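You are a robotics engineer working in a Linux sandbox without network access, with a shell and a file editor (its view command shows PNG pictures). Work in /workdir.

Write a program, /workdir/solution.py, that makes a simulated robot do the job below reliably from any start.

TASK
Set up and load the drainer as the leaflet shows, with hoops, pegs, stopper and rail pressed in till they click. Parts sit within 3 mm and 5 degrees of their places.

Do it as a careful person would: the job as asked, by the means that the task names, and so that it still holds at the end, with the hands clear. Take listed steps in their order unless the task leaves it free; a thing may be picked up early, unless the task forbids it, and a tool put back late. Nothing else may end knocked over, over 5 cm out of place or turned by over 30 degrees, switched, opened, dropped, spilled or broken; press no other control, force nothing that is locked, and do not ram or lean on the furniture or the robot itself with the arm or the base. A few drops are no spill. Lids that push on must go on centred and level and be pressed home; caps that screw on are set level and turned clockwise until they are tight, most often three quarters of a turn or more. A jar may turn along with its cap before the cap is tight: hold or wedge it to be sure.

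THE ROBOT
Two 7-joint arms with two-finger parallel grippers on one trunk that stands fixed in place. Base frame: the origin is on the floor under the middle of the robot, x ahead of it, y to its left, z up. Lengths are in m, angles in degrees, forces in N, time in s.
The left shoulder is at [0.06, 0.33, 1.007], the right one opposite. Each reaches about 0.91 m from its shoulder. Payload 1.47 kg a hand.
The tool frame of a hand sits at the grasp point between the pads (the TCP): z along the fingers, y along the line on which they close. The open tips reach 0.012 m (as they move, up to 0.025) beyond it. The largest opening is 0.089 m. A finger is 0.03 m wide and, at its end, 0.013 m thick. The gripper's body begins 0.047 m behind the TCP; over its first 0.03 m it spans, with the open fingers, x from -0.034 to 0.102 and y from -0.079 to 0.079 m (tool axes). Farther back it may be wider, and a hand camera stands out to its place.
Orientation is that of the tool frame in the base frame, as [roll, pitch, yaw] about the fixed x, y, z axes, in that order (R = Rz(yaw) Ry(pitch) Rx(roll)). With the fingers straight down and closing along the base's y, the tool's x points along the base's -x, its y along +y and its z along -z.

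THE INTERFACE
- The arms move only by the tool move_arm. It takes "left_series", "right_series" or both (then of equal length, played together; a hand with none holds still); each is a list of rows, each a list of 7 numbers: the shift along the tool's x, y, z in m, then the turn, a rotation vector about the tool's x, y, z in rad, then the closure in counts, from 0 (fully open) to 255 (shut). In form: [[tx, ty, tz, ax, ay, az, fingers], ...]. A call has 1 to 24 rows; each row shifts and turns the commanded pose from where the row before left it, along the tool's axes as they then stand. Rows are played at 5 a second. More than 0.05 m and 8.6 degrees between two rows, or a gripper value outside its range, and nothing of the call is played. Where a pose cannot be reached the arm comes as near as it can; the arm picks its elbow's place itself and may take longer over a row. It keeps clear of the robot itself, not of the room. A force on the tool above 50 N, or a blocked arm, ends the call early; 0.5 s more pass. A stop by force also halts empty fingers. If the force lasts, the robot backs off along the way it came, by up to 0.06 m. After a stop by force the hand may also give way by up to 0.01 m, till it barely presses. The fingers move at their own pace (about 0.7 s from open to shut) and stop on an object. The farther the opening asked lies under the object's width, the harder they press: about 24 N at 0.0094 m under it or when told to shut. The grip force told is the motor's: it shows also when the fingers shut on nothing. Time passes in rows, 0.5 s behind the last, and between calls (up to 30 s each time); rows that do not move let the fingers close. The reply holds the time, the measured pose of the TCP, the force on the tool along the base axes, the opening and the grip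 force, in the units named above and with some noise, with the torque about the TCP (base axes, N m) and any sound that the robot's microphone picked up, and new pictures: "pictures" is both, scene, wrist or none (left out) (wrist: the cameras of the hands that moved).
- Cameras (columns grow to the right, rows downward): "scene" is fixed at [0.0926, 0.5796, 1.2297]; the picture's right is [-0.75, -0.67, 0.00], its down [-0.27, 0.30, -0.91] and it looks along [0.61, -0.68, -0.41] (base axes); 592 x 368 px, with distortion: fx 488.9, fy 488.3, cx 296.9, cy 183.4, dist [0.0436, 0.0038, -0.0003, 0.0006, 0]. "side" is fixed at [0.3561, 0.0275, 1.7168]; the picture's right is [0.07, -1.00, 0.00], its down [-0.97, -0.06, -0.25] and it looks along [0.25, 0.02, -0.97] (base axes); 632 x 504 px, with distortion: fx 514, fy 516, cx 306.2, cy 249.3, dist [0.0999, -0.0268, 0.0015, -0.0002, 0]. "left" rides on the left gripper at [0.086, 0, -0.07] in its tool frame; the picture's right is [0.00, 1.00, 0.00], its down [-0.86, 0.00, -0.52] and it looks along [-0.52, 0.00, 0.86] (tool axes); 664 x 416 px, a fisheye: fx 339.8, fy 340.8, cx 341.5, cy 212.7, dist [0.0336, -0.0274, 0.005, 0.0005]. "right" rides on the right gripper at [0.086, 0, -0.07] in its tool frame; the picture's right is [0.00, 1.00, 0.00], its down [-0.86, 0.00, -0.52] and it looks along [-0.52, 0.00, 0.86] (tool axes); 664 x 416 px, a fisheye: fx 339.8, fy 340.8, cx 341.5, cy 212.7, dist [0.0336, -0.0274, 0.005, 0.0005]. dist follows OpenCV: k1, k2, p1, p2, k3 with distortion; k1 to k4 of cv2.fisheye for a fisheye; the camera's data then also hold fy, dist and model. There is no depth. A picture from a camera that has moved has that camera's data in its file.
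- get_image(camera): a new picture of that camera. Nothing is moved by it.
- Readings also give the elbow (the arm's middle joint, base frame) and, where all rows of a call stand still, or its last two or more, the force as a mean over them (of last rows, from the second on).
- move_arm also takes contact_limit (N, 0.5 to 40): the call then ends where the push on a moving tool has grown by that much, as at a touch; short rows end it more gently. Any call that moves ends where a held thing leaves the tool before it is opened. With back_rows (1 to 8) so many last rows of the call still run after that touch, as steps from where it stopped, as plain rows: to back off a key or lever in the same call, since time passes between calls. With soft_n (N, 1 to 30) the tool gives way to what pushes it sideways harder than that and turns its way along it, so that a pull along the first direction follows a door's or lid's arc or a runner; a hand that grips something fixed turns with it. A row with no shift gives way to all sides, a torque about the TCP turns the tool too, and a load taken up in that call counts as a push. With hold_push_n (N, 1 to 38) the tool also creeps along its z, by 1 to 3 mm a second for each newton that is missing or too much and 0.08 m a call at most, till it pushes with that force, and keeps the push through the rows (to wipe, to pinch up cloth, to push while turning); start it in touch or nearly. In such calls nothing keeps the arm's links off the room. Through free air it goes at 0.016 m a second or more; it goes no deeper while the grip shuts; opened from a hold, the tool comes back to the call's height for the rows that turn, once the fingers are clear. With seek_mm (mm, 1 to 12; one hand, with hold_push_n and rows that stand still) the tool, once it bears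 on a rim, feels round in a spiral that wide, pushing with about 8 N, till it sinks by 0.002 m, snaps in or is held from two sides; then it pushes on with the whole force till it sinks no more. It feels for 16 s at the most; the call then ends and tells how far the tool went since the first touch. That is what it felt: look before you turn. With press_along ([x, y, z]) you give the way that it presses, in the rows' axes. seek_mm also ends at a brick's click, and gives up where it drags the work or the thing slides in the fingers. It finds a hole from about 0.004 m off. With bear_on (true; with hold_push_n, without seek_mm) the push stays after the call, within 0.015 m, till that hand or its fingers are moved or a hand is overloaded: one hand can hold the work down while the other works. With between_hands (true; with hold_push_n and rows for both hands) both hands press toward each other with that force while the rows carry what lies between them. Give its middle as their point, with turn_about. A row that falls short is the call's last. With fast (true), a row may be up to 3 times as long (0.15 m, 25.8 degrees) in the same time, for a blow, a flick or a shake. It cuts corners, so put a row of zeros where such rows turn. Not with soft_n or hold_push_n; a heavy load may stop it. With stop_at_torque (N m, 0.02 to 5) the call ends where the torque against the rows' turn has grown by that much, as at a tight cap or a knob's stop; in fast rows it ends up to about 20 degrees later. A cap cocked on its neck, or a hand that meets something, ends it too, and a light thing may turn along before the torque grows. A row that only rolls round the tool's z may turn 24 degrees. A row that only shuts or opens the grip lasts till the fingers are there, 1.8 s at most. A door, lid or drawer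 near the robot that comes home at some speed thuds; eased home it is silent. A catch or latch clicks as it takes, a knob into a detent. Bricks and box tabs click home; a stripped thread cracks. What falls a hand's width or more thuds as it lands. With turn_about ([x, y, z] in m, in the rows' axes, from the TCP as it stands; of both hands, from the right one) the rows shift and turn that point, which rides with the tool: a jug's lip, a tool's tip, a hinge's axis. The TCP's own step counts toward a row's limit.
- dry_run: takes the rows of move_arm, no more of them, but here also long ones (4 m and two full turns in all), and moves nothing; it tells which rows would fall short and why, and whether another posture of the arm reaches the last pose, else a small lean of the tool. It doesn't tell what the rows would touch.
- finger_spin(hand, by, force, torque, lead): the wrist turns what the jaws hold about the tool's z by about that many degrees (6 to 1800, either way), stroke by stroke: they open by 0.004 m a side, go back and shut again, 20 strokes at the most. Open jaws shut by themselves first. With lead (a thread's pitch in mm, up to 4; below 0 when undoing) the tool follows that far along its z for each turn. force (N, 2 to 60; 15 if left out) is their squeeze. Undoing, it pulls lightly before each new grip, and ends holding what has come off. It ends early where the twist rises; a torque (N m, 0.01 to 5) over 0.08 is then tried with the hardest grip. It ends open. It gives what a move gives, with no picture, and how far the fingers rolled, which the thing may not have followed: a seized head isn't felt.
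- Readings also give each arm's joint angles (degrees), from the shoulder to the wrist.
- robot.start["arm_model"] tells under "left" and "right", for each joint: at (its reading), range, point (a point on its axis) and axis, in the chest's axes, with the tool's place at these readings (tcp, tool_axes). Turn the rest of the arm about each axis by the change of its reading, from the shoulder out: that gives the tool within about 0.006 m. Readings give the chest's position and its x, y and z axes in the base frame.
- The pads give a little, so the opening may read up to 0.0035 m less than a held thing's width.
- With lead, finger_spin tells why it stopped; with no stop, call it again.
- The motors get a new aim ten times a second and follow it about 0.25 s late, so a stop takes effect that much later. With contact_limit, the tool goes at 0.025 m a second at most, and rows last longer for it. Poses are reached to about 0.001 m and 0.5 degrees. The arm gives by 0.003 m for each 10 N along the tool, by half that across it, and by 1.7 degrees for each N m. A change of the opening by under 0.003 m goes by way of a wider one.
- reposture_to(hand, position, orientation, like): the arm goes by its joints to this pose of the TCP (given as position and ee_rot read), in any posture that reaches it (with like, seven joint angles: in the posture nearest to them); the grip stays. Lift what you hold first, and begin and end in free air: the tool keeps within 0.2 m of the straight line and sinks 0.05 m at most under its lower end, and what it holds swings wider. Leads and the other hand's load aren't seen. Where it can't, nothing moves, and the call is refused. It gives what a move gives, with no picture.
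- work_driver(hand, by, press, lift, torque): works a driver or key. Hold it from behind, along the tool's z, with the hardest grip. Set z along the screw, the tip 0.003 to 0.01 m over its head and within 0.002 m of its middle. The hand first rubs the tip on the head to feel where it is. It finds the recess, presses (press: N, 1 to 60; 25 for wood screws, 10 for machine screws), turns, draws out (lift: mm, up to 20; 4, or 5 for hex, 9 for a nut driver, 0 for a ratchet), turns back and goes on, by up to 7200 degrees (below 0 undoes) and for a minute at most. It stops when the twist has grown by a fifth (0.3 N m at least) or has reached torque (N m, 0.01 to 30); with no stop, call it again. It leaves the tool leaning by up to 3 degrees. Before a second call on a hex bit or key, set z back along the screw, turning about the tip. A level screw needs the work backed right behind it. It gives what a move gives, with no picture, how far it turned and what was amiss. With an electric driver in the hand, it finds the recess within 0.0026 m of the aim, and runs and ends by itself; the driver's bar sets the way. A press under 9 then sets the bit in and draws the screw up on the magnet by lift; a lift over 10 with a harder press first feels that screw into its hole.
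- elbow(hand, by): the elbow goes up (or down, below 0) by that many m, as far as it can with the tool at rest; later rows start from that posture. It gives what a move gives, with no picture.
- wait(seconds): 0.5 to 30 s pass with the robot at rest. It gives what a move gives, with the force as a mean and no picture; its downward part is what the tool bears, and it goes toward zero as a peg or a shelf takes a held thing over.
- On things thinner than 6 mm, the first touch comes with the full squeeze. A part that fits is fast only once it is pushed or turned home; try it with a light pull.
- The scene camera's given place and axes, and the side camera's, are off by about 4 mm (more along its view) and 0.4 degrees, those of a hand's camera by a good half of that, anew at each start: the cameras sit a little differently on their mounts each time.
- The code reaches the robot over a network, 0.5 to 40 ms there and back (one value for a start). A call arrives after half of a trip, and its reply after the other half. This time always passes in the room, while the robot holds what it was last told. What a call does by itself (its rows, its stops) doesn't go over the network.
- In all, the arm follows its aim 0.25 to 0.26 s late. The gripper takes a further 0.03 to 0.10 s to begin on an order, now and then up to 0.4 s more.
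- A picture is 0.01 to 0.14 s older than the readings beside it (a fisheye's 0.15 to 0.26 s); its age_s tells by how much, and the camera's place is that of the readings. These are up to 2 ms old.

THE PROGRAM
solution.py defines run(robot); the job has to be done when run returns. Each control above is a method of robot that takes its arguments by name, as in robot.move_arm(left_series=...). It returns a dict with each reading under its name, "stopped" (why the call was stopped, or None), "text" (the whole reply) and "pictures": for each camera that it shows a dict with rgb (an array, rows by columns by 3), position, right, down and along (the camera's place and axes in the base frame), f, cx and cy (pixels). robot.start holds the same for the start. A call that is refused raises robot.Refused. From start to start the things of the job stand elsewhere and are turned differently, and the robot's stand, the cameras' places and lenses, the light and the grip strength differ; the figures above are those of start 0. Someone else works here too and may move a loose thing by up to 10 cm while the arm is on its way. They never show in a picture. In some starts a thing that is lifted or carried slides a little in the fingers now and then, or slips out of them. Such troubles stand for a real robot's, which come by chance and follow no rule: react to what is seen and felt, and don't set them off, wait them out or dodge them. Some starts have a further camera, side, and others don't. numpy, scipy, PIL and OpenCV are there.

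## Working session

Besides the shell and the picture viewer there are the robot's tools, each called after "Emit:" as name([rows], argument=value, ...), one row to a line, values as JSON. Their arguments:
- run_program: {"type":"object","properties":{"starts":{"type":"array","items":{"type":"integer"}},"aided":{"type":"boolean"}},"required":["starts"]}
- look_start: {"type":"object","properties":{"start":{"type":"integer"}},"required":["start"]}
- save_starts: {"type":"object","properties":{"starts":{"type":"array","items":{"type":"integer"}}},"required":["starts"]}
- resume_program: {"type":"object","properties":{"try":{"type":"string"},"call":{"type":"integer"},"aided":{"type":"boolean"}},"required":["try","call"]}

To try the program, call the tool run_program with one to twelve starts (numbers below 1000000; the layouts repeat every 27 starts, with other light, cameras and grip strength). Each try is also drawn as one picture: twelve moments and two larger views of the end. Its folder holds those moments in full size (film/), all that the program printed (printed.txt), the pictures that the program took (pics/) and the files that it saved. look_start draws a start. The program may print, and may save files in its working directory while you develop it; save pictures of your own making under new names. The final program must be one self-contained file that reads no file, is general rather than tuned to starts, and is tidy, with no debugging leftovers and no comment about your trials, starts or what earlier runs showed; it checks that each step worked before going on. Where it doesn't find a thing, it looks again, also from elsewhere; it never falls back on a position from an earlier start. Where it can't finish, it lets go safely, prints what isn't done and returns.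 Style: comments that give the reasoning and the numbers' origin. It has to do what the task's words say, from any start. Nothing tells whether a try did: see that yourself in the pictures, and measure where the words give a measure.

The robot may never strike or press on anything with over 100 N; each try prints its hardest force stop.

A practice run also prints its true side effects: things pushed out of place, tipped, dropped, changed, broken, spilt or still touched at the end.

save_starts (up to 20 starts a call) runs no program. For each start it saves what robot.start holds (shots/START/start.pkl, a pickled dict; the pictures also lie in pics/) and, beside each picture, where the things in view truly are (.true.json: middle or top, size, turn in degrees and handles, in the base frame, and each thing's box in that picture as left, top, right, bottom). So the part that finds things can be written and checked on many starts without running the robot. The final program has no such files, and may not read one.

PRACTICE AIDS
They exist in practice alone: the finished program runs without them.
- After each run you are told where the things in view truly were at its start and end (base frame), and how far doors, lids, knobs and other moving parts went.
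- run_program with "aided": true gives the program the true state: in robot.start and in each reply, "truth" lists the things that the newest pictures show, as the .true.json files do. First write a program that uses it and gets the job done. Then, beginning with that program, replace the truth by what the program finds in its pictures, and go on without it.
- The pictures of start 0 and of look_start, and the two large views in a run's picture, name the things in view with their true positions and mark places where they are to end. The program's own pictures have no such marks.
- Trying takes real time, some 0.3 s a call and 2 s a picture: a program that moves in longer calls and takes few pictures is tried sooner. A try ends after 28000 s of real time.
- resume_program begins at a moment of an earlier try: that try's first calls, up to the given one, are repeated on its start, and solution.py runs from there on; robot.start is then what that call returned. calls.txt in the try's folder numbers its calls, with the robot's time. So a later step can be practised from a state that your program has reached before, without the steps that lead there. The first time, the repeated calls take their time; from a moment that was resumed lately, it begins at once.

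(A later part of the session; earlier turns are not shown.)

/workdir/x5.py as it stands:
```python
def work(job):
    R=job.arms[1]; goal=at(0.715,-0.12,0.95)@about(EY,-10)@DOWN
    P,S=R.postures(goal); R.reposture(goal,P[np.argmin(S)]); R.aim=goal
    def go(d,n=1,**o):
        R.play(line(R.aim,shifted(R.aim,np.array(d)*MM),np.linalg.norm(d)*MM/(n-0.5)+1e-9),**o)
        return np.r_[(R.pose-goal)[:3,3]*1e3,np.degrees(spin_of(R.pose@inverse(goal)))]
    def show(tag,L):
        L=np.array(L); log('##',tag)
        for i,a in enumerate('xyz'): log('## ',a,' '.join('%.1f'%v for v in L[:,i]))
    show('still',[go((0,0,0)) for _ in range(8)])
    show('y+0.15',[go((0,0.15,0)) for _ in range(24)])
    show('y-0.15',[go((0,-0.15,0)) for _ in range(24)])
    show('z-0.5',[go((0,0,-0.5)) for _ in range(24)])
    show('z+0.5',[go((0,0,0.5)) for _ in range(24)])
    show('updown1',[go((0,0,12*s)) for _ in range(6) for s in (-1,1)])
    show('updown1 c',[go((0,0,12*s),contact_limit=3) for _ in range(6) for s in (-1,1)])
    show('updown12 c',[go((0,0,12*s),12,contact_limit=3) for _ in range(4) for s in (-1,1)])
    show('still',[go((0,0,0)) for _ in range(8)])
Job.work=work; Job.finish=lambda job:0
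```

```bash
cd /workdir; tail -n +12 x5.py | cut -c1-220; grep -l "## still" runs/*/log.txt | while read f; do echo $f; grep "^##" $f | cut -c1-200; done
```

```text
    show('y-0.15',[go((0,-0.15,0)) for _ in range(24)])
    show('z-0.5',[go((0,0,-0.5)) for _ in range(24)])
    show('z+0.5',[go((0,0,0.5)) for _ in range(24)])
    show('updown1',[go((0,0,12*s)) for _ in range(6) for s in (-1,1)])
    show('updown1 c',[go((0,0,12*s),contact_limit=3) for _ in range(6) for s in (-1,1)])
    show('updown12 c',[go((0,0,12*s),12,contact_limit=3) for _ in range(4) for s in (-1,1)])
    show('still',[go((0,0,0)) for _ in range(8)])
Job.work=work; Job.finish=lambda job:0
runs/034_start10/log.txt
## still
##  x 0.2 0.2 0.2 0.2 0.2 0.2 0.2 0.2
##  y 0.3 0.3 0.4 0.4 0.4 0.3 0.3 0.4
##  z -0.2 -0.2 -0.2 -0.2 -0.2 -0.2 -0.2 -0.2
## y+0.15
##  x 0.2 0.2 0.2 0.2 0.3 0.1 0.1 0.1 0.1 0.1 -0.1 -0.3 -0.3 0.1 0.1 0.1 0.1 0.5 0.6 -0.4 -0.4 -0.3 -0.3 -0.2
##  y 0.4 0.3 0.3 0.3 0.3 0.4 0.4 0.4 0.4 0.4 0.4 0.3 0.4 1.2 1.0 1.0 1.0 2.2 2.0 2.6 2.9 2.6 2.5 2.5
##  z -0.2 -0.2 -0.2 -0.2 0.7 0.0 0.0 0.1 0.0 0.0 -0.1 -0.2 -0.2 -0.3 -0.4 -0.4 -0.4 -0.2 -0.3 -0.2 0.6 -0.1 -0.1 -0.1
## y-0.15
##  x -0.3 -0.3 -0.3 -0.3 0.5 0.4 0.3 0.3 0.3 0.3 -0.8 -0.7 -0.7 0.0 0.0 0.0 0.0 0.0 0.0 0.0 0.0 1.1 1.0 1.1
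##  y 2.6 2.5 2.5 2.6 1.9 2.1 1.0 1.2 1.2 1.1 1.8 1.6 1.6 1.4 1.6 1.6 1.6 1.6 1.5 1.6 1.6 0.7 0.8 0.8
##  z -0.1 -0.1 -0.1 -0.1 0.9 0.9 0.9 0.9 0.9 0.9 0.7 0.8 0.8 -0.5 -0.4 -0.4 -0.4 -0.4 -0.4 -0.4 -0.4 -0.2 -0.2 -0.2
## z-0.5
##  x 0.4 -0.6 0.4 0.3 0.3 0.3 0.2 0.2 0.5 -0.6 0.4 0.4 0.6 0.5 0.2 0.1 0.5 0.4 -0.4 -0.3 -0.3 -0.3 -0.5 -0.5
##  y -0.2 0.4 -0.3 -0.2 -0.1 -0.2 -0.1 -0.2 -0.1 0.2 -0.5 -0.6 -0.5 -0.5 -0.5 -0.5 -0.6 -0.6 0.9 0.7 0.7 -0.1 -0.1 -0.1
##  z -1.4 -1.2 -2.2 -2.2 -2.2 -3.2 -3.3 -3.2 -4.3 -4.7 -4.5 -5.8 -6.8 -6.9 -7.9 -7.9 -8.8 -8.9 -9.7 -9.8 -9.8 -10.9 -12.0 -12.1
## z+0.5
##  x -0.4 -0.3 -0.6 -0.7 -0.5 -0.2 -0.2 -0.2 -0.5 -0.5 -0.4 -0.4 -0.7 -0.7 -0.5 -0.5 -0.5 -0.5 -0.4 -0.4 -0.4 -0.4 0.5 0.4
##  y -0.1 1.0 0.0 0.1 0.0 1.0 0.9 0.7 0.0 0.2 0.1 0.1 -0.1 0.0 0.0 0.1 -0.1 0.0 -0.2 -0.1 -0.2 -0.2 -0.5 -0.4
##  z -12.0 -11.8 -10.7 -10.7 -9.8 -8.5 -8.7 -7.4 -7.8 -7.8 -6.6 -6.6 -5.7 -5.6 -4.7 -4.7 -3.7 -3.6 -2.8 -2.8 -1.8 -0.8 -0.5 -0.6
## updown1
##  x 0.1 -0.5 -0.1 -0.2 -0.6 -0.4 -1.1 -1.1 -0.9 -1.1 -0.6 -0.8
##  y -0.6 -0.7 -0.2 0.3 -0.8 -0.3 -0.5 -0.7 -1.0 -0.6 -0.6 0.5
##  z -11.4 -0.8 -11.5 -0.1 -12.2 -0.5 -11.7 0.0 -11.4 -0.2 -11.7 -0.8
## updown1 c
##  x -0.4 -0.7 -1.5 -0.3 -0.2 -0.5 -0.3 -0.5 -1.2 -0.6 -0.1 -0.5
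##  y 0.4 0.2 1.3 0.8 1.0 0.8 0.8 0.5 0.8 0.7 0.1 -0.4
##  z -13.8 -0.9 -13.4 -1.3 -12.5 -0.8 -12.3 -0.2 -12.1 0.1 -11.7 0.5
## updown12 c
##  x 0.0 0.7 0.1 1.0 0.0 0.6 -0.3 0.4
##  y -0.7 -0.5 0.0 0.3 -0.5 -0.7 0.4 -0.2
##  z -12.9 -0.4 -13.1 -0.5 -13.3 0.0 -12.8 -0.1
## still
##  x 0.3 0.3 0.4 0.3 0.3 0.4 0.3 0.3
##  y -0.2 -0.2 -0.3 -0.2 -0.2 -0.3 -0.2 -0.2
##  z -0.4 -0.4 -0.4 -0.4 -0.4 -0.4 -0.4 -0.4
```

```bash
cd /workdir && wc -l src/* && ls && cat mk.py
```

```text
   254 src/1_geometry.py
   229 src/2_models.py
   294 src/3_vision.py
   213 src/4_arm.py
   349 src/5_moves.py
   710 src/6_job.py
  2049 total
ba.py
camlib.py
dbg.py
dev.py
e1.py
e2.py
e3.py
e4.py
e5.py
e6.py
e7.py
e8.py
e9.py
ed.py
kin.py
lg.sh
lib0.py
meas.py
mk.py
mont.py
mounts.pkl
o1.txt
o2.txt
p1.py
p2.py
p3.py
p4.py
p5.py
p6.py
p7.py
pics
rep.py
runs
shots
sim.py
simall.sh
simall.txt
solution.py
src
src_bak_ctx
src_bak_ctx2
src_bak_ctx3
src_bak_ctx4
start0
t1.py
t10.py
t11.py
t12.py
t13.py
t14.py
t15.py
t16.py
t17.py
t18.py
t19.py
t2.py
t20.py
t21.py
t22.py
t23.py
t24.py
t25.py
t26.py
t27.py
t28.py
t29.py
t3.py
t30.py
t31.py
t32.py
t33.py
t34.py
t35.py
t36.py
t37.py
t38.py
t39.py
t4.py
t40.py
t41.py
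t42.py
t43.py
t44.py
t45.py
t46.py
t47.py
t48.py
t49.py
t5.py
t50.pkl
t50.py
t51.py
t52.py
t6.py
t7.py
t8.py
t9.py
v
x1.py
x2.py
x3.py
x4.py
x5.py
x6.py
x7.py
x8.py
import sys,glob,os
src=''.join(open(f).read() for f in sorted(glob.glob('/workdir/src/[0-9]_*.py')))
if len(sys.argv)>1 and sys.argv[1]=='final': pass
else:
    src+=open('/workdir/dbg.py').read()
    src+='\nONLY=[%s]'%os.environ.get('ONLY','')
    import pickle
    per={tuple(pickle.load(open('/workdir/shots/%s/start.pkl'%p.split(':')[0],'rb'))['left_position']):eval('[%s]'%p.split(':')[1]) for p in os.environ.get('PER','').split()}
    src+='\nPER=%r'%per
    src+='\nLIMIT=%s'%os.environ.get('LIMIT','1500')
    src+='\nRESUME=%r\n'%((('/workdir/runs/'+sys.argv[1],int(sys.argv[2])) if len(sys.argv)>2 else None),)
    if os.environ.get('EXP'): src+=open('/workdir/'+os.environ['EXP']).read()
compile(src,'s','exec'); open('/workdir/solution.py','w').write(src)
```

```bash
cd /workdir && cat src/1_geometry* src/2_models*
```

```text
"""Set up and load the dish drainer as its leaflet shows.

The program carries a solid model of every part. The hand cameras find the
parts by matching the models' edges, a planner picks a hand and a grip that
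are in reach and free of collisions at both ends of each transfer, and every
part is measured again in the hand, over its place, before it is set down.

Lengths are in metres unless they are written with MM or stand in a model,
and poses are 4 x 4 matrices in the robot's base frame.
"""
import collections
import functools
import itertools
import re

import cv2
import numpy as np
from scipy.spatial.transform import Rotation

MM = 0.001
EX, EY, EZ = np.eye(3)


# ---------------------------------------------------------------- poses

def unit(v):
    v = np.asarray(v, float)
    return v / np.maximum(np.linalg.norm(v, axis=-1, keepdims=True), 1e-12)


def pose(turn=np.eye(3), place=(0, 0, 0)):
    """Poses from rotation matrices and positions; both may be stacks."""
    turn, place = np.asarray(turn, float), np.asarray(place, float)
    out = np.zeros(np.broadcast_shapes(turn.shape[:-2], place.shape[:-1]) + (4, 4))
    out[..., :3, :3], out[..., :3, 3], out[..., 3, 3] = turn, place, 1
    return out


def at(x=0.0, y=0.0, z=0.0):
    return pose(place=(x, y, z))


def spin(vector):
    """Rotation matrices from rotation vectors."""
    vector = np.asarray(vector, float)
    flat = Rotation.from_rotvec(vector.reshape(-1, 3)).as_matrix()
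    return flat.reshape(vector.shape + (3,))


def spin_of(turn):
    """Rotation vectors from rotation matrices or poses."""
    flat = Rotation.from_matrix(turn[..., :3, :3].reshape(-1, 3, 3)).as_rotvec()
    return flat.reshape(turn.shape[:-2] + (3,))


def about(axis, degrees):
    return pose(spin(np.radians(degrees) * np.asarray(axis, float)))


def inverse(T):
    back = np.swapaxes(T[..., :3, :3], -1, -2)
    out = T.copy()
    out[..., :3, :3], out[..., :3, 3:] = back, -back @ T[..., :3, 3:]
    return out


def apply(T, points):
    """The points moved by a pose; a stack of poses gives a set of points for each."""
    if T.ndim > 2:
        return np.atleast_2d(points) @ np.swapaxes(T[..., :3, :3], -1, -2) + T[..., None, :3, 3]
    return points @ T[:3, :3].T + T[:3, 3]


def shifted(T, by):
    """The pose moved by a vector given in the base frame."""
    return pose(T[..., :3, :3], T[..., :3, 3] + by)


def angle_between(a, b):
    return np.degrees(np.arccos(np.clip(np.sum(unit(a) * unit(b), -1), -1, 1)))


def swing(a, b):
    """The smallest rotation, as a vector, that takes direction a to b."""
    return unit(np.cross(a, b)) * np.radians(angle_between(a, b))[..., None]


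def apart(a, b):
    """The distance between two poses, and the angle between them in degrees."""
    return (np.linalg.norm(a[..., :3, 3] - b[..., :3, 3], axis=-1),
            np.degrees(np.linalg.norm(spin_of(inverse(a) @ b), axis=-1)))


def between(start, goal, shares):
    """The poses at the given shares of the straight way from start to goal."""
    shares = np.asarray(shares)[..., None]
    return pose(spin(shares * spin_of(goal @ inverse(start))) @ start[:3, :3],
                start[:3, 3] + shares * (goal - start)[:3, 3])


def line(start, goal, step=0.04, turn=8.0):
    """Poses on the straight way after start, at most a step and a turn (degrees) apart."""
    distance, angle = apart(start, goal)
    count = int(max(distance / step, angle / turn)) + 1
    return between(start, goal, np.arange(1, count + 1) / count)


# ---------------------------------------------------------------- shapes
# A solid is convex and is given by two rings of corners, in mm, that run
# anticlockwise seen from above: the lower ring and the upper one.

def ring(outline, z):
    return np.column_stack([outline, np.full(len(outline), float(z))])


def rectangle(half_x, half_y, x=0, y=0, corner=0):
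    signs = np.array([(1, 1), (-1, 1), (-1, -1), (1, -1)])
    middles = signs * (half_x - corner, half_y - corner) + (x, y)
    if not corner:
        return middles.astype(float)
    angles = np.radians(90 * np.arange(4)[:, None] + (0, 22.5, 45, 67.5, 90))
    arcs = corner * np.stack([np.cos(angles), np.sin(angles)], -1)
    return (middles[:, None] + arcs).reshape(-1, 2)


def circle(radius, x=0, y=0, sides=24):
    angles = np.arange(sides) * 2 * np.pi / sides
    return np.column_stack([x + radius * np.cos(angles), y + radius * np.sin(angles)])


def prism(outline, z0, z1):
    return ring(outline, z0), ring(outline, z1)


def box(x0, x1, y0, y1, z0, z1):
    return prism(rectangle(abs(x1 - x0) / 2, abs(y1 - y0) / 2,
                           (x0 + x1) / 2, (y0 + y1) / 2), z0, z1)


def cone(r0, r1, z0, z1, sides=24):
    return ring(circle(r0, sides=sides), z0), ring(circle(r1, sides=sides), z1)


def wall(outer, inner, z0, z1):
    """The wall between two outlines, as one solid for each side."""
    return [prism(np.array([outer[i - 1], outer[i], inner[i], inner[i - 1]]), z0, z1)
            for i in range(len(outer))]


def inside(points, low, high):
    within = (points > low) & (points < high)
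    return within[..., 0] & within[..., 1] & within[..., 2]


class Shape:
    """A union of convex solids, with sample points along its edges.

    marks are closed lines on faces that look up (the mouth of a socket, a
    painted line): they show as edges but need no solid of their own.
    bevel gives, for a place (x, y, z) on an edge, the radius to which it is rounded.
    """

    def __init__(self, solids, marks=(), spacing=3.0, bevel=lambda x, y, z: 0 * z):
        self.corners = np.vstack([r for solid in solids for r in solid]) * MM
        self.low, self.high = self.corners.min(0), self.corners.max(0)
        self.middle, self.radius = (self.low + self.high) / 2, np.linalg.norm(self.high - self.low) / 2
        normals, offsets, lines = [], [], []
        for lower, upper in solids:
            sides = unit(np.cross(np.roll(lower, -1, 0) - lower, upper - lower))
            normals.append(np.vstack([sides, -EZ, EZ]))
            offsets.append(np.r_[np.sum(sides * lower, 1), -lower[0, 2], upper[0, 2]] * MM)
            caps = np.tile(EZ, (len(sides), 1))
            lines += [(lower, np.roll(lower, -1, 0), sides, -caps),
                      (upper, np.roll(upper, -1, 0), sides, caps),
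                      (lower, upper, np.roll(sides, 1, 0), sides)]
        self.normals, self.offsets = np.vstack(normals), np.concatenate(offsets)
        self.firsts = np.cumsum([0] + [len(n) for n in normals[:-1]])
        self.spacing = spacing * MM
        if spacing:
            self.sample_edges(lines, marks, spacing)
            self.bevels = bevel(*self.points.T / MM) * ~self.smooth * MM

    def sample_edges(self, lines, marks, spacing):
        """Keep, for each sample, its direction and the two faces that meet there."""
        solid_count = sum(len(line[0]) for line in lines)
        for mark in marks:
            up = np.tile(EZ, (len(mark), 1))
            lines = lines + [(mark, np.roll(mark, -1, 0), up, up)]
        start, end, first, second = (np.vstack(column) for column in zip(*lines))
        length = np.linalg.norm(end - start, axis=1)
        reached = np.cumsum(length)
        stations = np.arange(spacing / 2, reached[-1], spacing)
        i = np.searchsorted(reached, stations)
        along = unit(end - start)[i]
        points = (end[i] - along * (reached[i] - stations)[:, None]) * MM
        first, second, marked = first[i], second[i], i >= solid_count
        smooth = (angle_between(first, second) < 31) & ~marked
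        # Probe the three quarters round an edge that its own solid leaves
        # free. With one or all three filled, two solids merely join there.
        filled = sum((self.distance(points + 0.2 * MM * side) < 0).astype(int)
                     for side in (first - second, second - first, first + second))
        buried = self.distance(points + 0.2 * MM * (first + second)) < 0
        keep = np.where(smooth | marked, ~buried, filled == 0)
        self.points, self.along, self.smooth = points[keep], along[keep], smooth[keep]
        self.first, self.second = first[keep], second[keep]

    def distance(self, points):
        """Signed distance, a little short beyond edges and corners."""
        heights = self.normals @ points.T - self.offsets[:, None]
        return functools.reduce(np.minimum, (faces.max(0) for faces in np.split(heights, self.firsts[1:])))

    def nearest(self, points, far):
        """For each set of points, the least distance from the shape, up to `far`."""
        close = inside(points, self.low - far, self.high + far)
        distances = np.full(close.shape, far)
        if close.any():
            distances[close] = self.distance(points[close])
        return distances.min(-1, initial=far)

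    def hides(self, points, eye):
        """Which points the shape hides from the eye (both in its own frame)."""
        rays = eye - points
        share = np.clip(np.sum((self.middle - points) * rays, 1) / np.sum(rays * rays, 1), 0, 1)
        near = np.linalg.norm(points + share[:, None] * rays - self.middle, axis=1) < self.radius
        hidden = np.zeros(len(points), bool)
        if near.any():
            here = points[near] @ self.normals.T - self.offsets
            there = self.normals @ eye - self.offsets
            with np.errstate(divide="ignore", invalid="ignore"):
                crossing = here / (here - there)
            enters = np.where(here > 0, np.where(there > 0, 2, crossing), 0)
            leaves = np.where(there > 0, crossing, 1)
            crossed = (np.maximum.reduceat(enters, self.firsts, axis=1)
                       < np.minimum.reduceat(leaves, self.firsts, axis=1))
            outside = np.maximum.reduceat(there, self.firsts) > 0   # not the camera's own case
            hidden[near] = crossed[:, outside].any(1)
        return hidden

    def facing(self, eye):
        """Edge samples that face the eye: sharp creases, and the outline of what is round."""
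        rays = eye - self.points
        first, second = np.sum(rays * self.first, 1) > 0, np.sum(rays * self.second, 1) > 0
        return np.flatnonzero(np.where(self.smooth | (self.bevels > 0), first != second, first | second))

    def apparent(self, chosen, eye):
        """Where the samples show: a rounded edge does so where the ray grazes it."""
        points, outward = self.points[chosen], self.first[chosen] + self.second[chosen]
        grazed = unit(np.cross(self.along[chosen], eye - points))
        grazed *= np.sign(np.sum(grazed * outward, 1, keepdims=True))
        return points + self.bevels[chosen, None] * (grazed - outward)

    def skin(self, chosen):
        """The samples lifted just off the surface, so that they do not hide themselves."""
        return self.points[chosen] + 0.3 * MM * (self.first[chosen] + self.second[chosen])


# ---------------------------------------------------------------- the parts
# All sizes are in mm and were measured on the parts. Each part's frame has its
# origin under its foot and z up, as it stands in the finished drainer.

FLOOR = 8                                   # the tray's floor and the seat of every socket
HOOP_SLOTS = [(-110, 0), (-80, 0), (-50, 0)]
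PEG_SOCKETS = [(8, 35), (8, -35)]
DRAIN = (75, -52)
RAIL_SLOT = (117, 15)

BASE = Shape(
    [prism(rectangle(131.5, 71.5, corner=8.5), 0, FLOOR)]
    + wall(rectangle(135, 75, corner=12), rectangle(131.5, 71.5, corner=8.5), 0, 16)
    + [prism(rectangle(9.5, 28.5, *p), FLOOR, 20) for p in HOOP_SLOTS]
    + [box(-120, -40, 31 * s, 36 * s, FLOOR, 30) for s in (1, -1)]
    + [prism(circle(12, *p), FLOOR, 20) for p in PEG_SOCKETS]
    + [prism(circle(12, *DRAIN), FLOOR, 16), prism(rectangle(9.5, 53.5, *RAIL_SLOT), FLOOR, 20)],
    [ring(rectangle(6.7, 25.7, *p), 20) for p in HOOP_SLOTS]
    + [ring(circle(7.7, *p), 20) for p in PEG_SOCKETS]
    + [ring(circle(6.6, *DRAIN), 16), ring(rectangle(6.7, 50.7, *RAIL_SLOT), 20)],
    spacing=4)

# The parts board, with z = 0 on its top. Its holders are things to keep off.
BOARD_HALF, BOARD_THICKNESS = (330, 140), 12
SAUCER_RACKS = (-196, -261)
HOLDERS = ([(9.5, 28.5, x, -94.5, 8) for x in (-110, -65, -20)]
           + [(9.5, 53.5, 185, 55, 8), (22, 5.2, 240, -85, 25)])
BOARD = Shape(
    [prism(rectangle(*BOARD_HALF), -BOARD_THICKNESS, 0)]
    + [prism(rectangle(*h[:4]), 0, h[4]) for h in HOLDERS]
    + [prism(circle(10.5, x, -94.5), 0, 8) for x in (30, 75)]
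    + [box(x + 8 * s, x + 12 * s, 2, 118, 0, 65) for x in SAUCER_RACKS for s in (1, -1)],
    spacing=5)

# What surrounds the board, in its frame: the table, the leaflet that leans back
# behind it, the crate at one end and the kitchen things at the other.
ROOM = Shape([box(-900, 900, -160, 450, -60, -BOARD_THICKNESS),
              (ring(rectangle(215, 103, 0, 247), -BOARD_THICKNESS), ring(rectangle(215, 10, 0, 340), 258)),
              box(348, 750, -101, 290, -BOARD_THICKNESS, 40),
              box(-800, -345, -140, 170, -BOARD_THICKNESS, 60),
              box(-800, -215, 170, 350, -BOARD_THICKNESS, 200)], spacing=15)

HOOP = Shape([box(-6, 6, -25, 25, 0, 17.5), box(-6, 6, -25, 25, 69, 78)]
             + [box(-6, 6, 18 * s, 25 * s, 17.5, 69) for s in (1, -1)],
             bevel=lambda x, y, z: 2 * ((abs(y) > 24) | (z < 1) | (z > 77)))
PEG = Shape([cone(7, 7, 0, 57), cone(7, 6.3, 57, 57.7)], spacing=2)
STOPPER = Shape([cone(6, 6, 0, 8), cone(8.8, 8.8, 8, 23.6)], spacing=1.5)
RAIL = Shape([box(-6, 6, -50, 50, 0, 15.7)]
             + [box(-2.5, 2.5, 42.4 * s, 48.4 * s, 15.7, 120) for s in (1, -1)]
             + [box(-2.5, 2.5, -42.4, 42.4, z, z + 10) for z in (41.7, 102)])
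# The cup's hook is on its +x side; two pairs of ribs form the divider's groove.
CUP = Shape([box(-25.5, 14.5, -34, 34, 0, 3)]
            + [box(x, x + 3, -34, 34, 0, 85) for x in (-28.5, 14.5)]
            + [box(-28.5, 17.5, 34 * s, 37 * s, 0, 85) for s in (1, -1)]
            + [box(14.5, 28.5, -35, 35, 85, 88), box(25.5, 28.5, -35, 35, 72, 85)]
            + [box(x, x + 3.5, 2.4 * s, 5.2 * s, 3, 80) for x in (-25.5, 11) for s in (1, -1)],
            bevel=lambda x, y, z: 5 * ((abs(y) > 36) & (z > 0.1) & (z < 84.9)))
DIVIDER = Shape([box(-18.5, 18.5, -1.5, 1.5, 0, 84), box(-13.5, 13.5, -6, 6, 84, 99)],
                bevel=lambda x, y, z: np.where(z > 83.9, 2, 1.2))
# The saucer's z is its axis and points to its hollow side.
SAUCER = Shape([cone(30, 60, 0, 9.5, 48), cone(60, 60, 9.5, 14, 48)],
               [ring(circle(60.1, sides=48), 9.5)], spacing=4)
GLASS = Shape([cone(28.3, 23.7, 0, 71.5, 36)])    # upside down, mouth at z = 0


def tip_reach(opening):
    """How far the finger tips stand beyond the TCP: the fingers swing on 60 mm links."""
    return np.sqrt(0.06 ** 2 - (opening / 2 - 0.007) ** 2) - 0.035


@functools.lru_cache(maxsize=None)
def hand_shape(opening_mm):
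    """The gripper, its camera and the wrist, in the tool frame."""
    half, tip = opening_mm / 2, tip_reach(opening_mm * MM) / MM
    solids = [box(-34, 34, -52, 52, -155, -46), box(-57, -33, -18, 18, -122, -78),
              box(34, 80, -8, 8, -132, -88), box(73, 110, -17, 17, -106, -64), cone(40, 40, -250, -155, 8),
              box(-8, 8, -86, 86, -90, -70), (ring(rectangle(8, 86), -70), ring(rectangle(8, 76), -46))]
    for s in (1, -1):
        solids += [box(-15, 15, s * half, s * (half + 7), tip - 38, tip),
                   box(-12, 12, s * half, s * (half + 13), tip - 40, tip - 10),
                   (ring(rectangle(15, 17, 0, s * (half + 19)), tip - 66),
                    ring(rectangle(15, 7, 0, s * (half + 11)), tip - 38))]
    return Shape(solids, spacing=0)


# Colours as log(red / green), log(blue / green) and log(brightness / the
# picture's median), each with its tolerance. Shade changes only the last.
COLOURS = {"teal": ((-0.65, -0.05, 0.0), (0.22, 0.15, 1.0)),
           "orange": ((0.52, -0.85, 0.3), (0.15, 0.22, 1.0)),
           "amber": ((0.38, -0.42, -0.2), (0.13, 0.17, 0.7)),
           "blue": ((-0.22, 0.40, -0.2), (0.18, 0.20, 1.0)),
           "black": ((0.03, -0.06, -1.15), (0.15, 0.15, 0.35)),
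           "pale": ((0.02, -0.05, 0.65), (0.13, 0.13, 0.5)),
           "brown": ((0.13, -0.11, -0.2), (0.13, 0.13, 0.4))}


def lattice(xs, ys, zs):
    return np.array(list(itertools.product(xs, ys, zs)), float)


LEANS = sorted({s * a for s in (1, -1) for a in (0, 10, 20, 30, 45, 60, 70, 80, 90, 105, 120, 135, 150)})
ALL_ROUND = range(0, 180, 30)


def pinch(point, across, width, cost=0.0, toward=-EZ, leans=LEANS, turns=(0,)):
    """The grips that close on a point (mm) of a part, as (frame, width, cost).

    The hand may lean about the line on which it closes and have its camera on
    either side. It is best along `toward`, the way in which the part is pushed.
    """
    return [(about(EZ, turn) @ pose(np.column_stack([np.cross(y, toward), y, toward]), np.array(point) * MM)
             @ about(EY, lean), width * MM, cost + (lean / 75) ** 2)
            for y in (across, -across) for lean in leans for turn in turns]


class Kind:
    """What the parts of one kind have in common.

    core: points inside the part (mm) that show its colour from every side.
    stances: the ways it can rest, as turns; the first is how it is laid out.
    twins: the turns about its z that leave it the same (more than two: it is round).
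    """

    def __init__(self, name, shape, colour, core, stances=(np.eye(4),), twins=(0,), grips=()):
        self.name, self.shape, self.round = name, shape, len(twins) > 2
        self.colour, self.core = list(COLOURS).index(colour), np.asarray(core, float) * MM
        self.twins = np.array([about(EZ, angle) for angle in twins])
        self.stances = [self.resting(turn) for turn in stances]
        self.frames, self.widths, self.costs = (np.array([g[i] for g in grips]) for i in range(3))

    def resting(self, turn):
        """The pose with that turn in which its middle is over the origin and its lowest corner at z = 0."""
        return shifted(turn, -apply(turn, self.shape.corners)[:, 2].min() * EZ
                       - apply(turn, self.shape.middle) * (1, 1, 0))

    def askew(self):
        """All the ways in which it may lean on other things, about 22 degrees apart."""
        span = 360 / len(self.twins)
        return [self.resting(about(EY, tilt) @ about(EZ, roll))
                for tilt in np.linspace(0, 180, 9)
                for roll in np.linspace(0, span, int(span * np.sin(np.radians(tilt)) / 25) + 1, endpoint=False)]


UPRIGHT, INVERTED, ROUND = np.eye(4), about(EX, 180), range(0, 360, 30)
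TRAY = Kind("base", BASE, "pale", lattice((-25, 40, 95), (-20, 20, 55), (FLOOR,)))
PARTS_BOARD = Kind("board", BOARD, "brown", lattice((-300, -150, 150, 300), (-125, -40), (0,)))
SURROUNDINGS = Kind("room", ROOM, "pale", ())
HOOPS = Kind("hoop", HOOP, "teal",
             np.vstack([lattice((0,), (-21.5, 21.5), (12, 32, 52, 73)), lattice((0,), (-7, 7), (12, 73))]),
             (UPRIGHT, about(EY, 90), about(EX, 90)), (0, 180),
             pinch((0, 0, 72), EX, 12) + pinch((0, 0, 68), EY, 50, 0.5))
PEGS = Kind("peg", PEG, "orange", lattice((0,), (0,), (13, 23, 33, 43, 53)),
            (UPRIGHT, about(EY, 90)), ROUND, pinch((0, 0, 48), EY, 14, turns=ALL_ROUND))
STOPPERS = Kind("stopper", STOPPER, "black", lattice((-4, 4), (-4, 4), (12, 20)),
                (UPRIGHT, about(EY, 90), INVERTED), ROUND, pinch((0, 0, 19), EY, 17.6, turns=ALL_ROUND))
RAILS = Kind("rail", RAIL, "teal", lattice((0,), (-44, -22, 0, 22, 44), (12,)),
             (UPRIGHT, about(EY, 91.5)), (0, 180),
             pinch((0, 0, 107), EX, 5) + pinch((0, 45.4, 78), EY, 6, 2) + pinch((0, -45.4, 78), EY, 6, 2))
CUPS = Kind("cup", CUP, "pale", lattice((-24, 13), (-32, 0, 32), (40, 80)),
            (UPRIGHT, about(EY, -90), about(EX, 90), about(EX, -90), about(EY, 80), INVERTED),
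            grips=pinch((0, 0, 79), EX, 57) + pinch((-5.5, 0, 73), EY, 74, 0.6)
            + pinch((-5.5, 35.5, 77), EY, 3, 1.5) + pinch((-5.5, -35.5, 77), EY, 3, 1.5))
# The divider lies flat and must end upright. Held at a slant, by the corners of the pads, it spares the wrist
# half of that turn; held square, the pads must keep beyond the plate, which is wider than the head.
DIVIDERS = Kind("divider", DIVIDER, "teal",
                np.vstack([lattice((-13, 13), (0,), (6, 30, 54, 78)), lattice((-8, 8), (0,), (92,))]),
                (about(EX, 87), about(EY, 90)), (0, 180),
                [grip for y, z, lean in ((8.9, 89.2, 45), (6.5, 90, 60), (0, 101.5, 80), (0, 101.5, 85))
                 for grip in pinch((0, y, z), EX, 27, toward=about(EX, -lean)[:3, :3] @ -EZ, leans=(0,), turns=(0, 180))]
                + pinch((0, 0, 92), EX, 27, leans=(-20, 0, 20)) + pinch((0, 0, 92), EY, 12, 0.3)
                + [grip for z in (45, 62) for grip in pinch((0, 0, z), EX, 37, 0.3, turns=(0, 180), leans=(70, 78, 87, 96))]
                + pinch((8, 0, 62), EY, 3, 0.5) + pinch((-8, 0, 62), EY, 3, 0.5))
# A saucer lines up with the pads, so they must lie on its wall, which slopes by 18 degrees.
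SAUCERS = Kind("saucer", SAUCER, "blue", ring(circle(60, sides=24), 12),
               (about(EY, 90), UPRIGHT, INVERTED), range(0, 360, 15),
               pinch((51, 0, 9), unit((-9.5, 0, 30)), 4.7, toward=unit((-30, 0, -9.5)),
                     leans=(0,), turns=range(0, 360, 15)))
GLASSES = Kind("glass", GLASS, "amber", lattice((-10, 10), (-10, 10), (30, 66)),
               (UPRIGHT, about(EY, 86.3), INVERTED), range(0, 360, 15),
               pinch((0, 0, 65), EY, 49, leans=(-60, -45, -30, -20, -10, 0, 10, 20, 30, 45, 60), turns=range(0, 180, 15)))
CLICKING = (HOOPS, PEGS, STOPPERS, RAILS)


class Thing:
    """One thing in the room, as the program believes it to be."""

    def __init__(self, kind, place):
        self.kind, self.shape, self.pose = kind, kind.shape, place
        self.outlined = None

    def outline(self):
        """Its edge samples in the base frame, and the box round them."""
        if self.outlined is None or self.outlined[0] is not self.pose:
            points = apply(self.pose, self.shape.points)
            self.outlined = self.pose, points, points.min(0) - 2 * MM, points.max(0) + 2 * MM
        return self.outlined[1:]

    @property
    def middle(self):
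        return apply(self.pose, self.shape.middle)

    def twin_of(self, goal):
        """Of the poses in which the thing looks as it would at the goal, the one nearest its own."""
        if self.kind.round:
            return pose(spin(swing(self.pose[:3, 2], goal[:3, 2])) @ self.pose[:3, :3], goal[:3, 3])
        return min(goal @ self.kind.twins, key=lambda twin: apart(self.pose, twin)[1])

    def misfit(self, goal):
        """How far its middle is from where the goal has it, and by how many degrees it is turned."""
        centre = at(*self.shape.middle)
        return apart(self.pose @ centre, self.twin_of(goal) @ centre)


def gaps(shape, places, things, far):
    """For each of the poses, how near the shape comes to any of the things, up to `far`.

    Its corners are held against their faces, and their edges against its faces.
    """
    corners = apply(places, shape.corners)
    low, high = corners.min((0, 1)) - far, corners.max((0, 1)) + far
    least, edges = np.full(len(places), far), [np.zeros((0, 3))]
    for thing in things:
        points, bottom, top = thing.outline()
        if np.all((bottom < high) & (top > low)):
            least = np.minimum(least, thing.shape.nearest(apply(inverse(thing.pose) @ places, shape.corners), far))
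            edges.append(points[inside(points, low, high)])
    return np.minimum(least, shape.nearest(apply(inverse(places), np.vstack(edges)), far))
```

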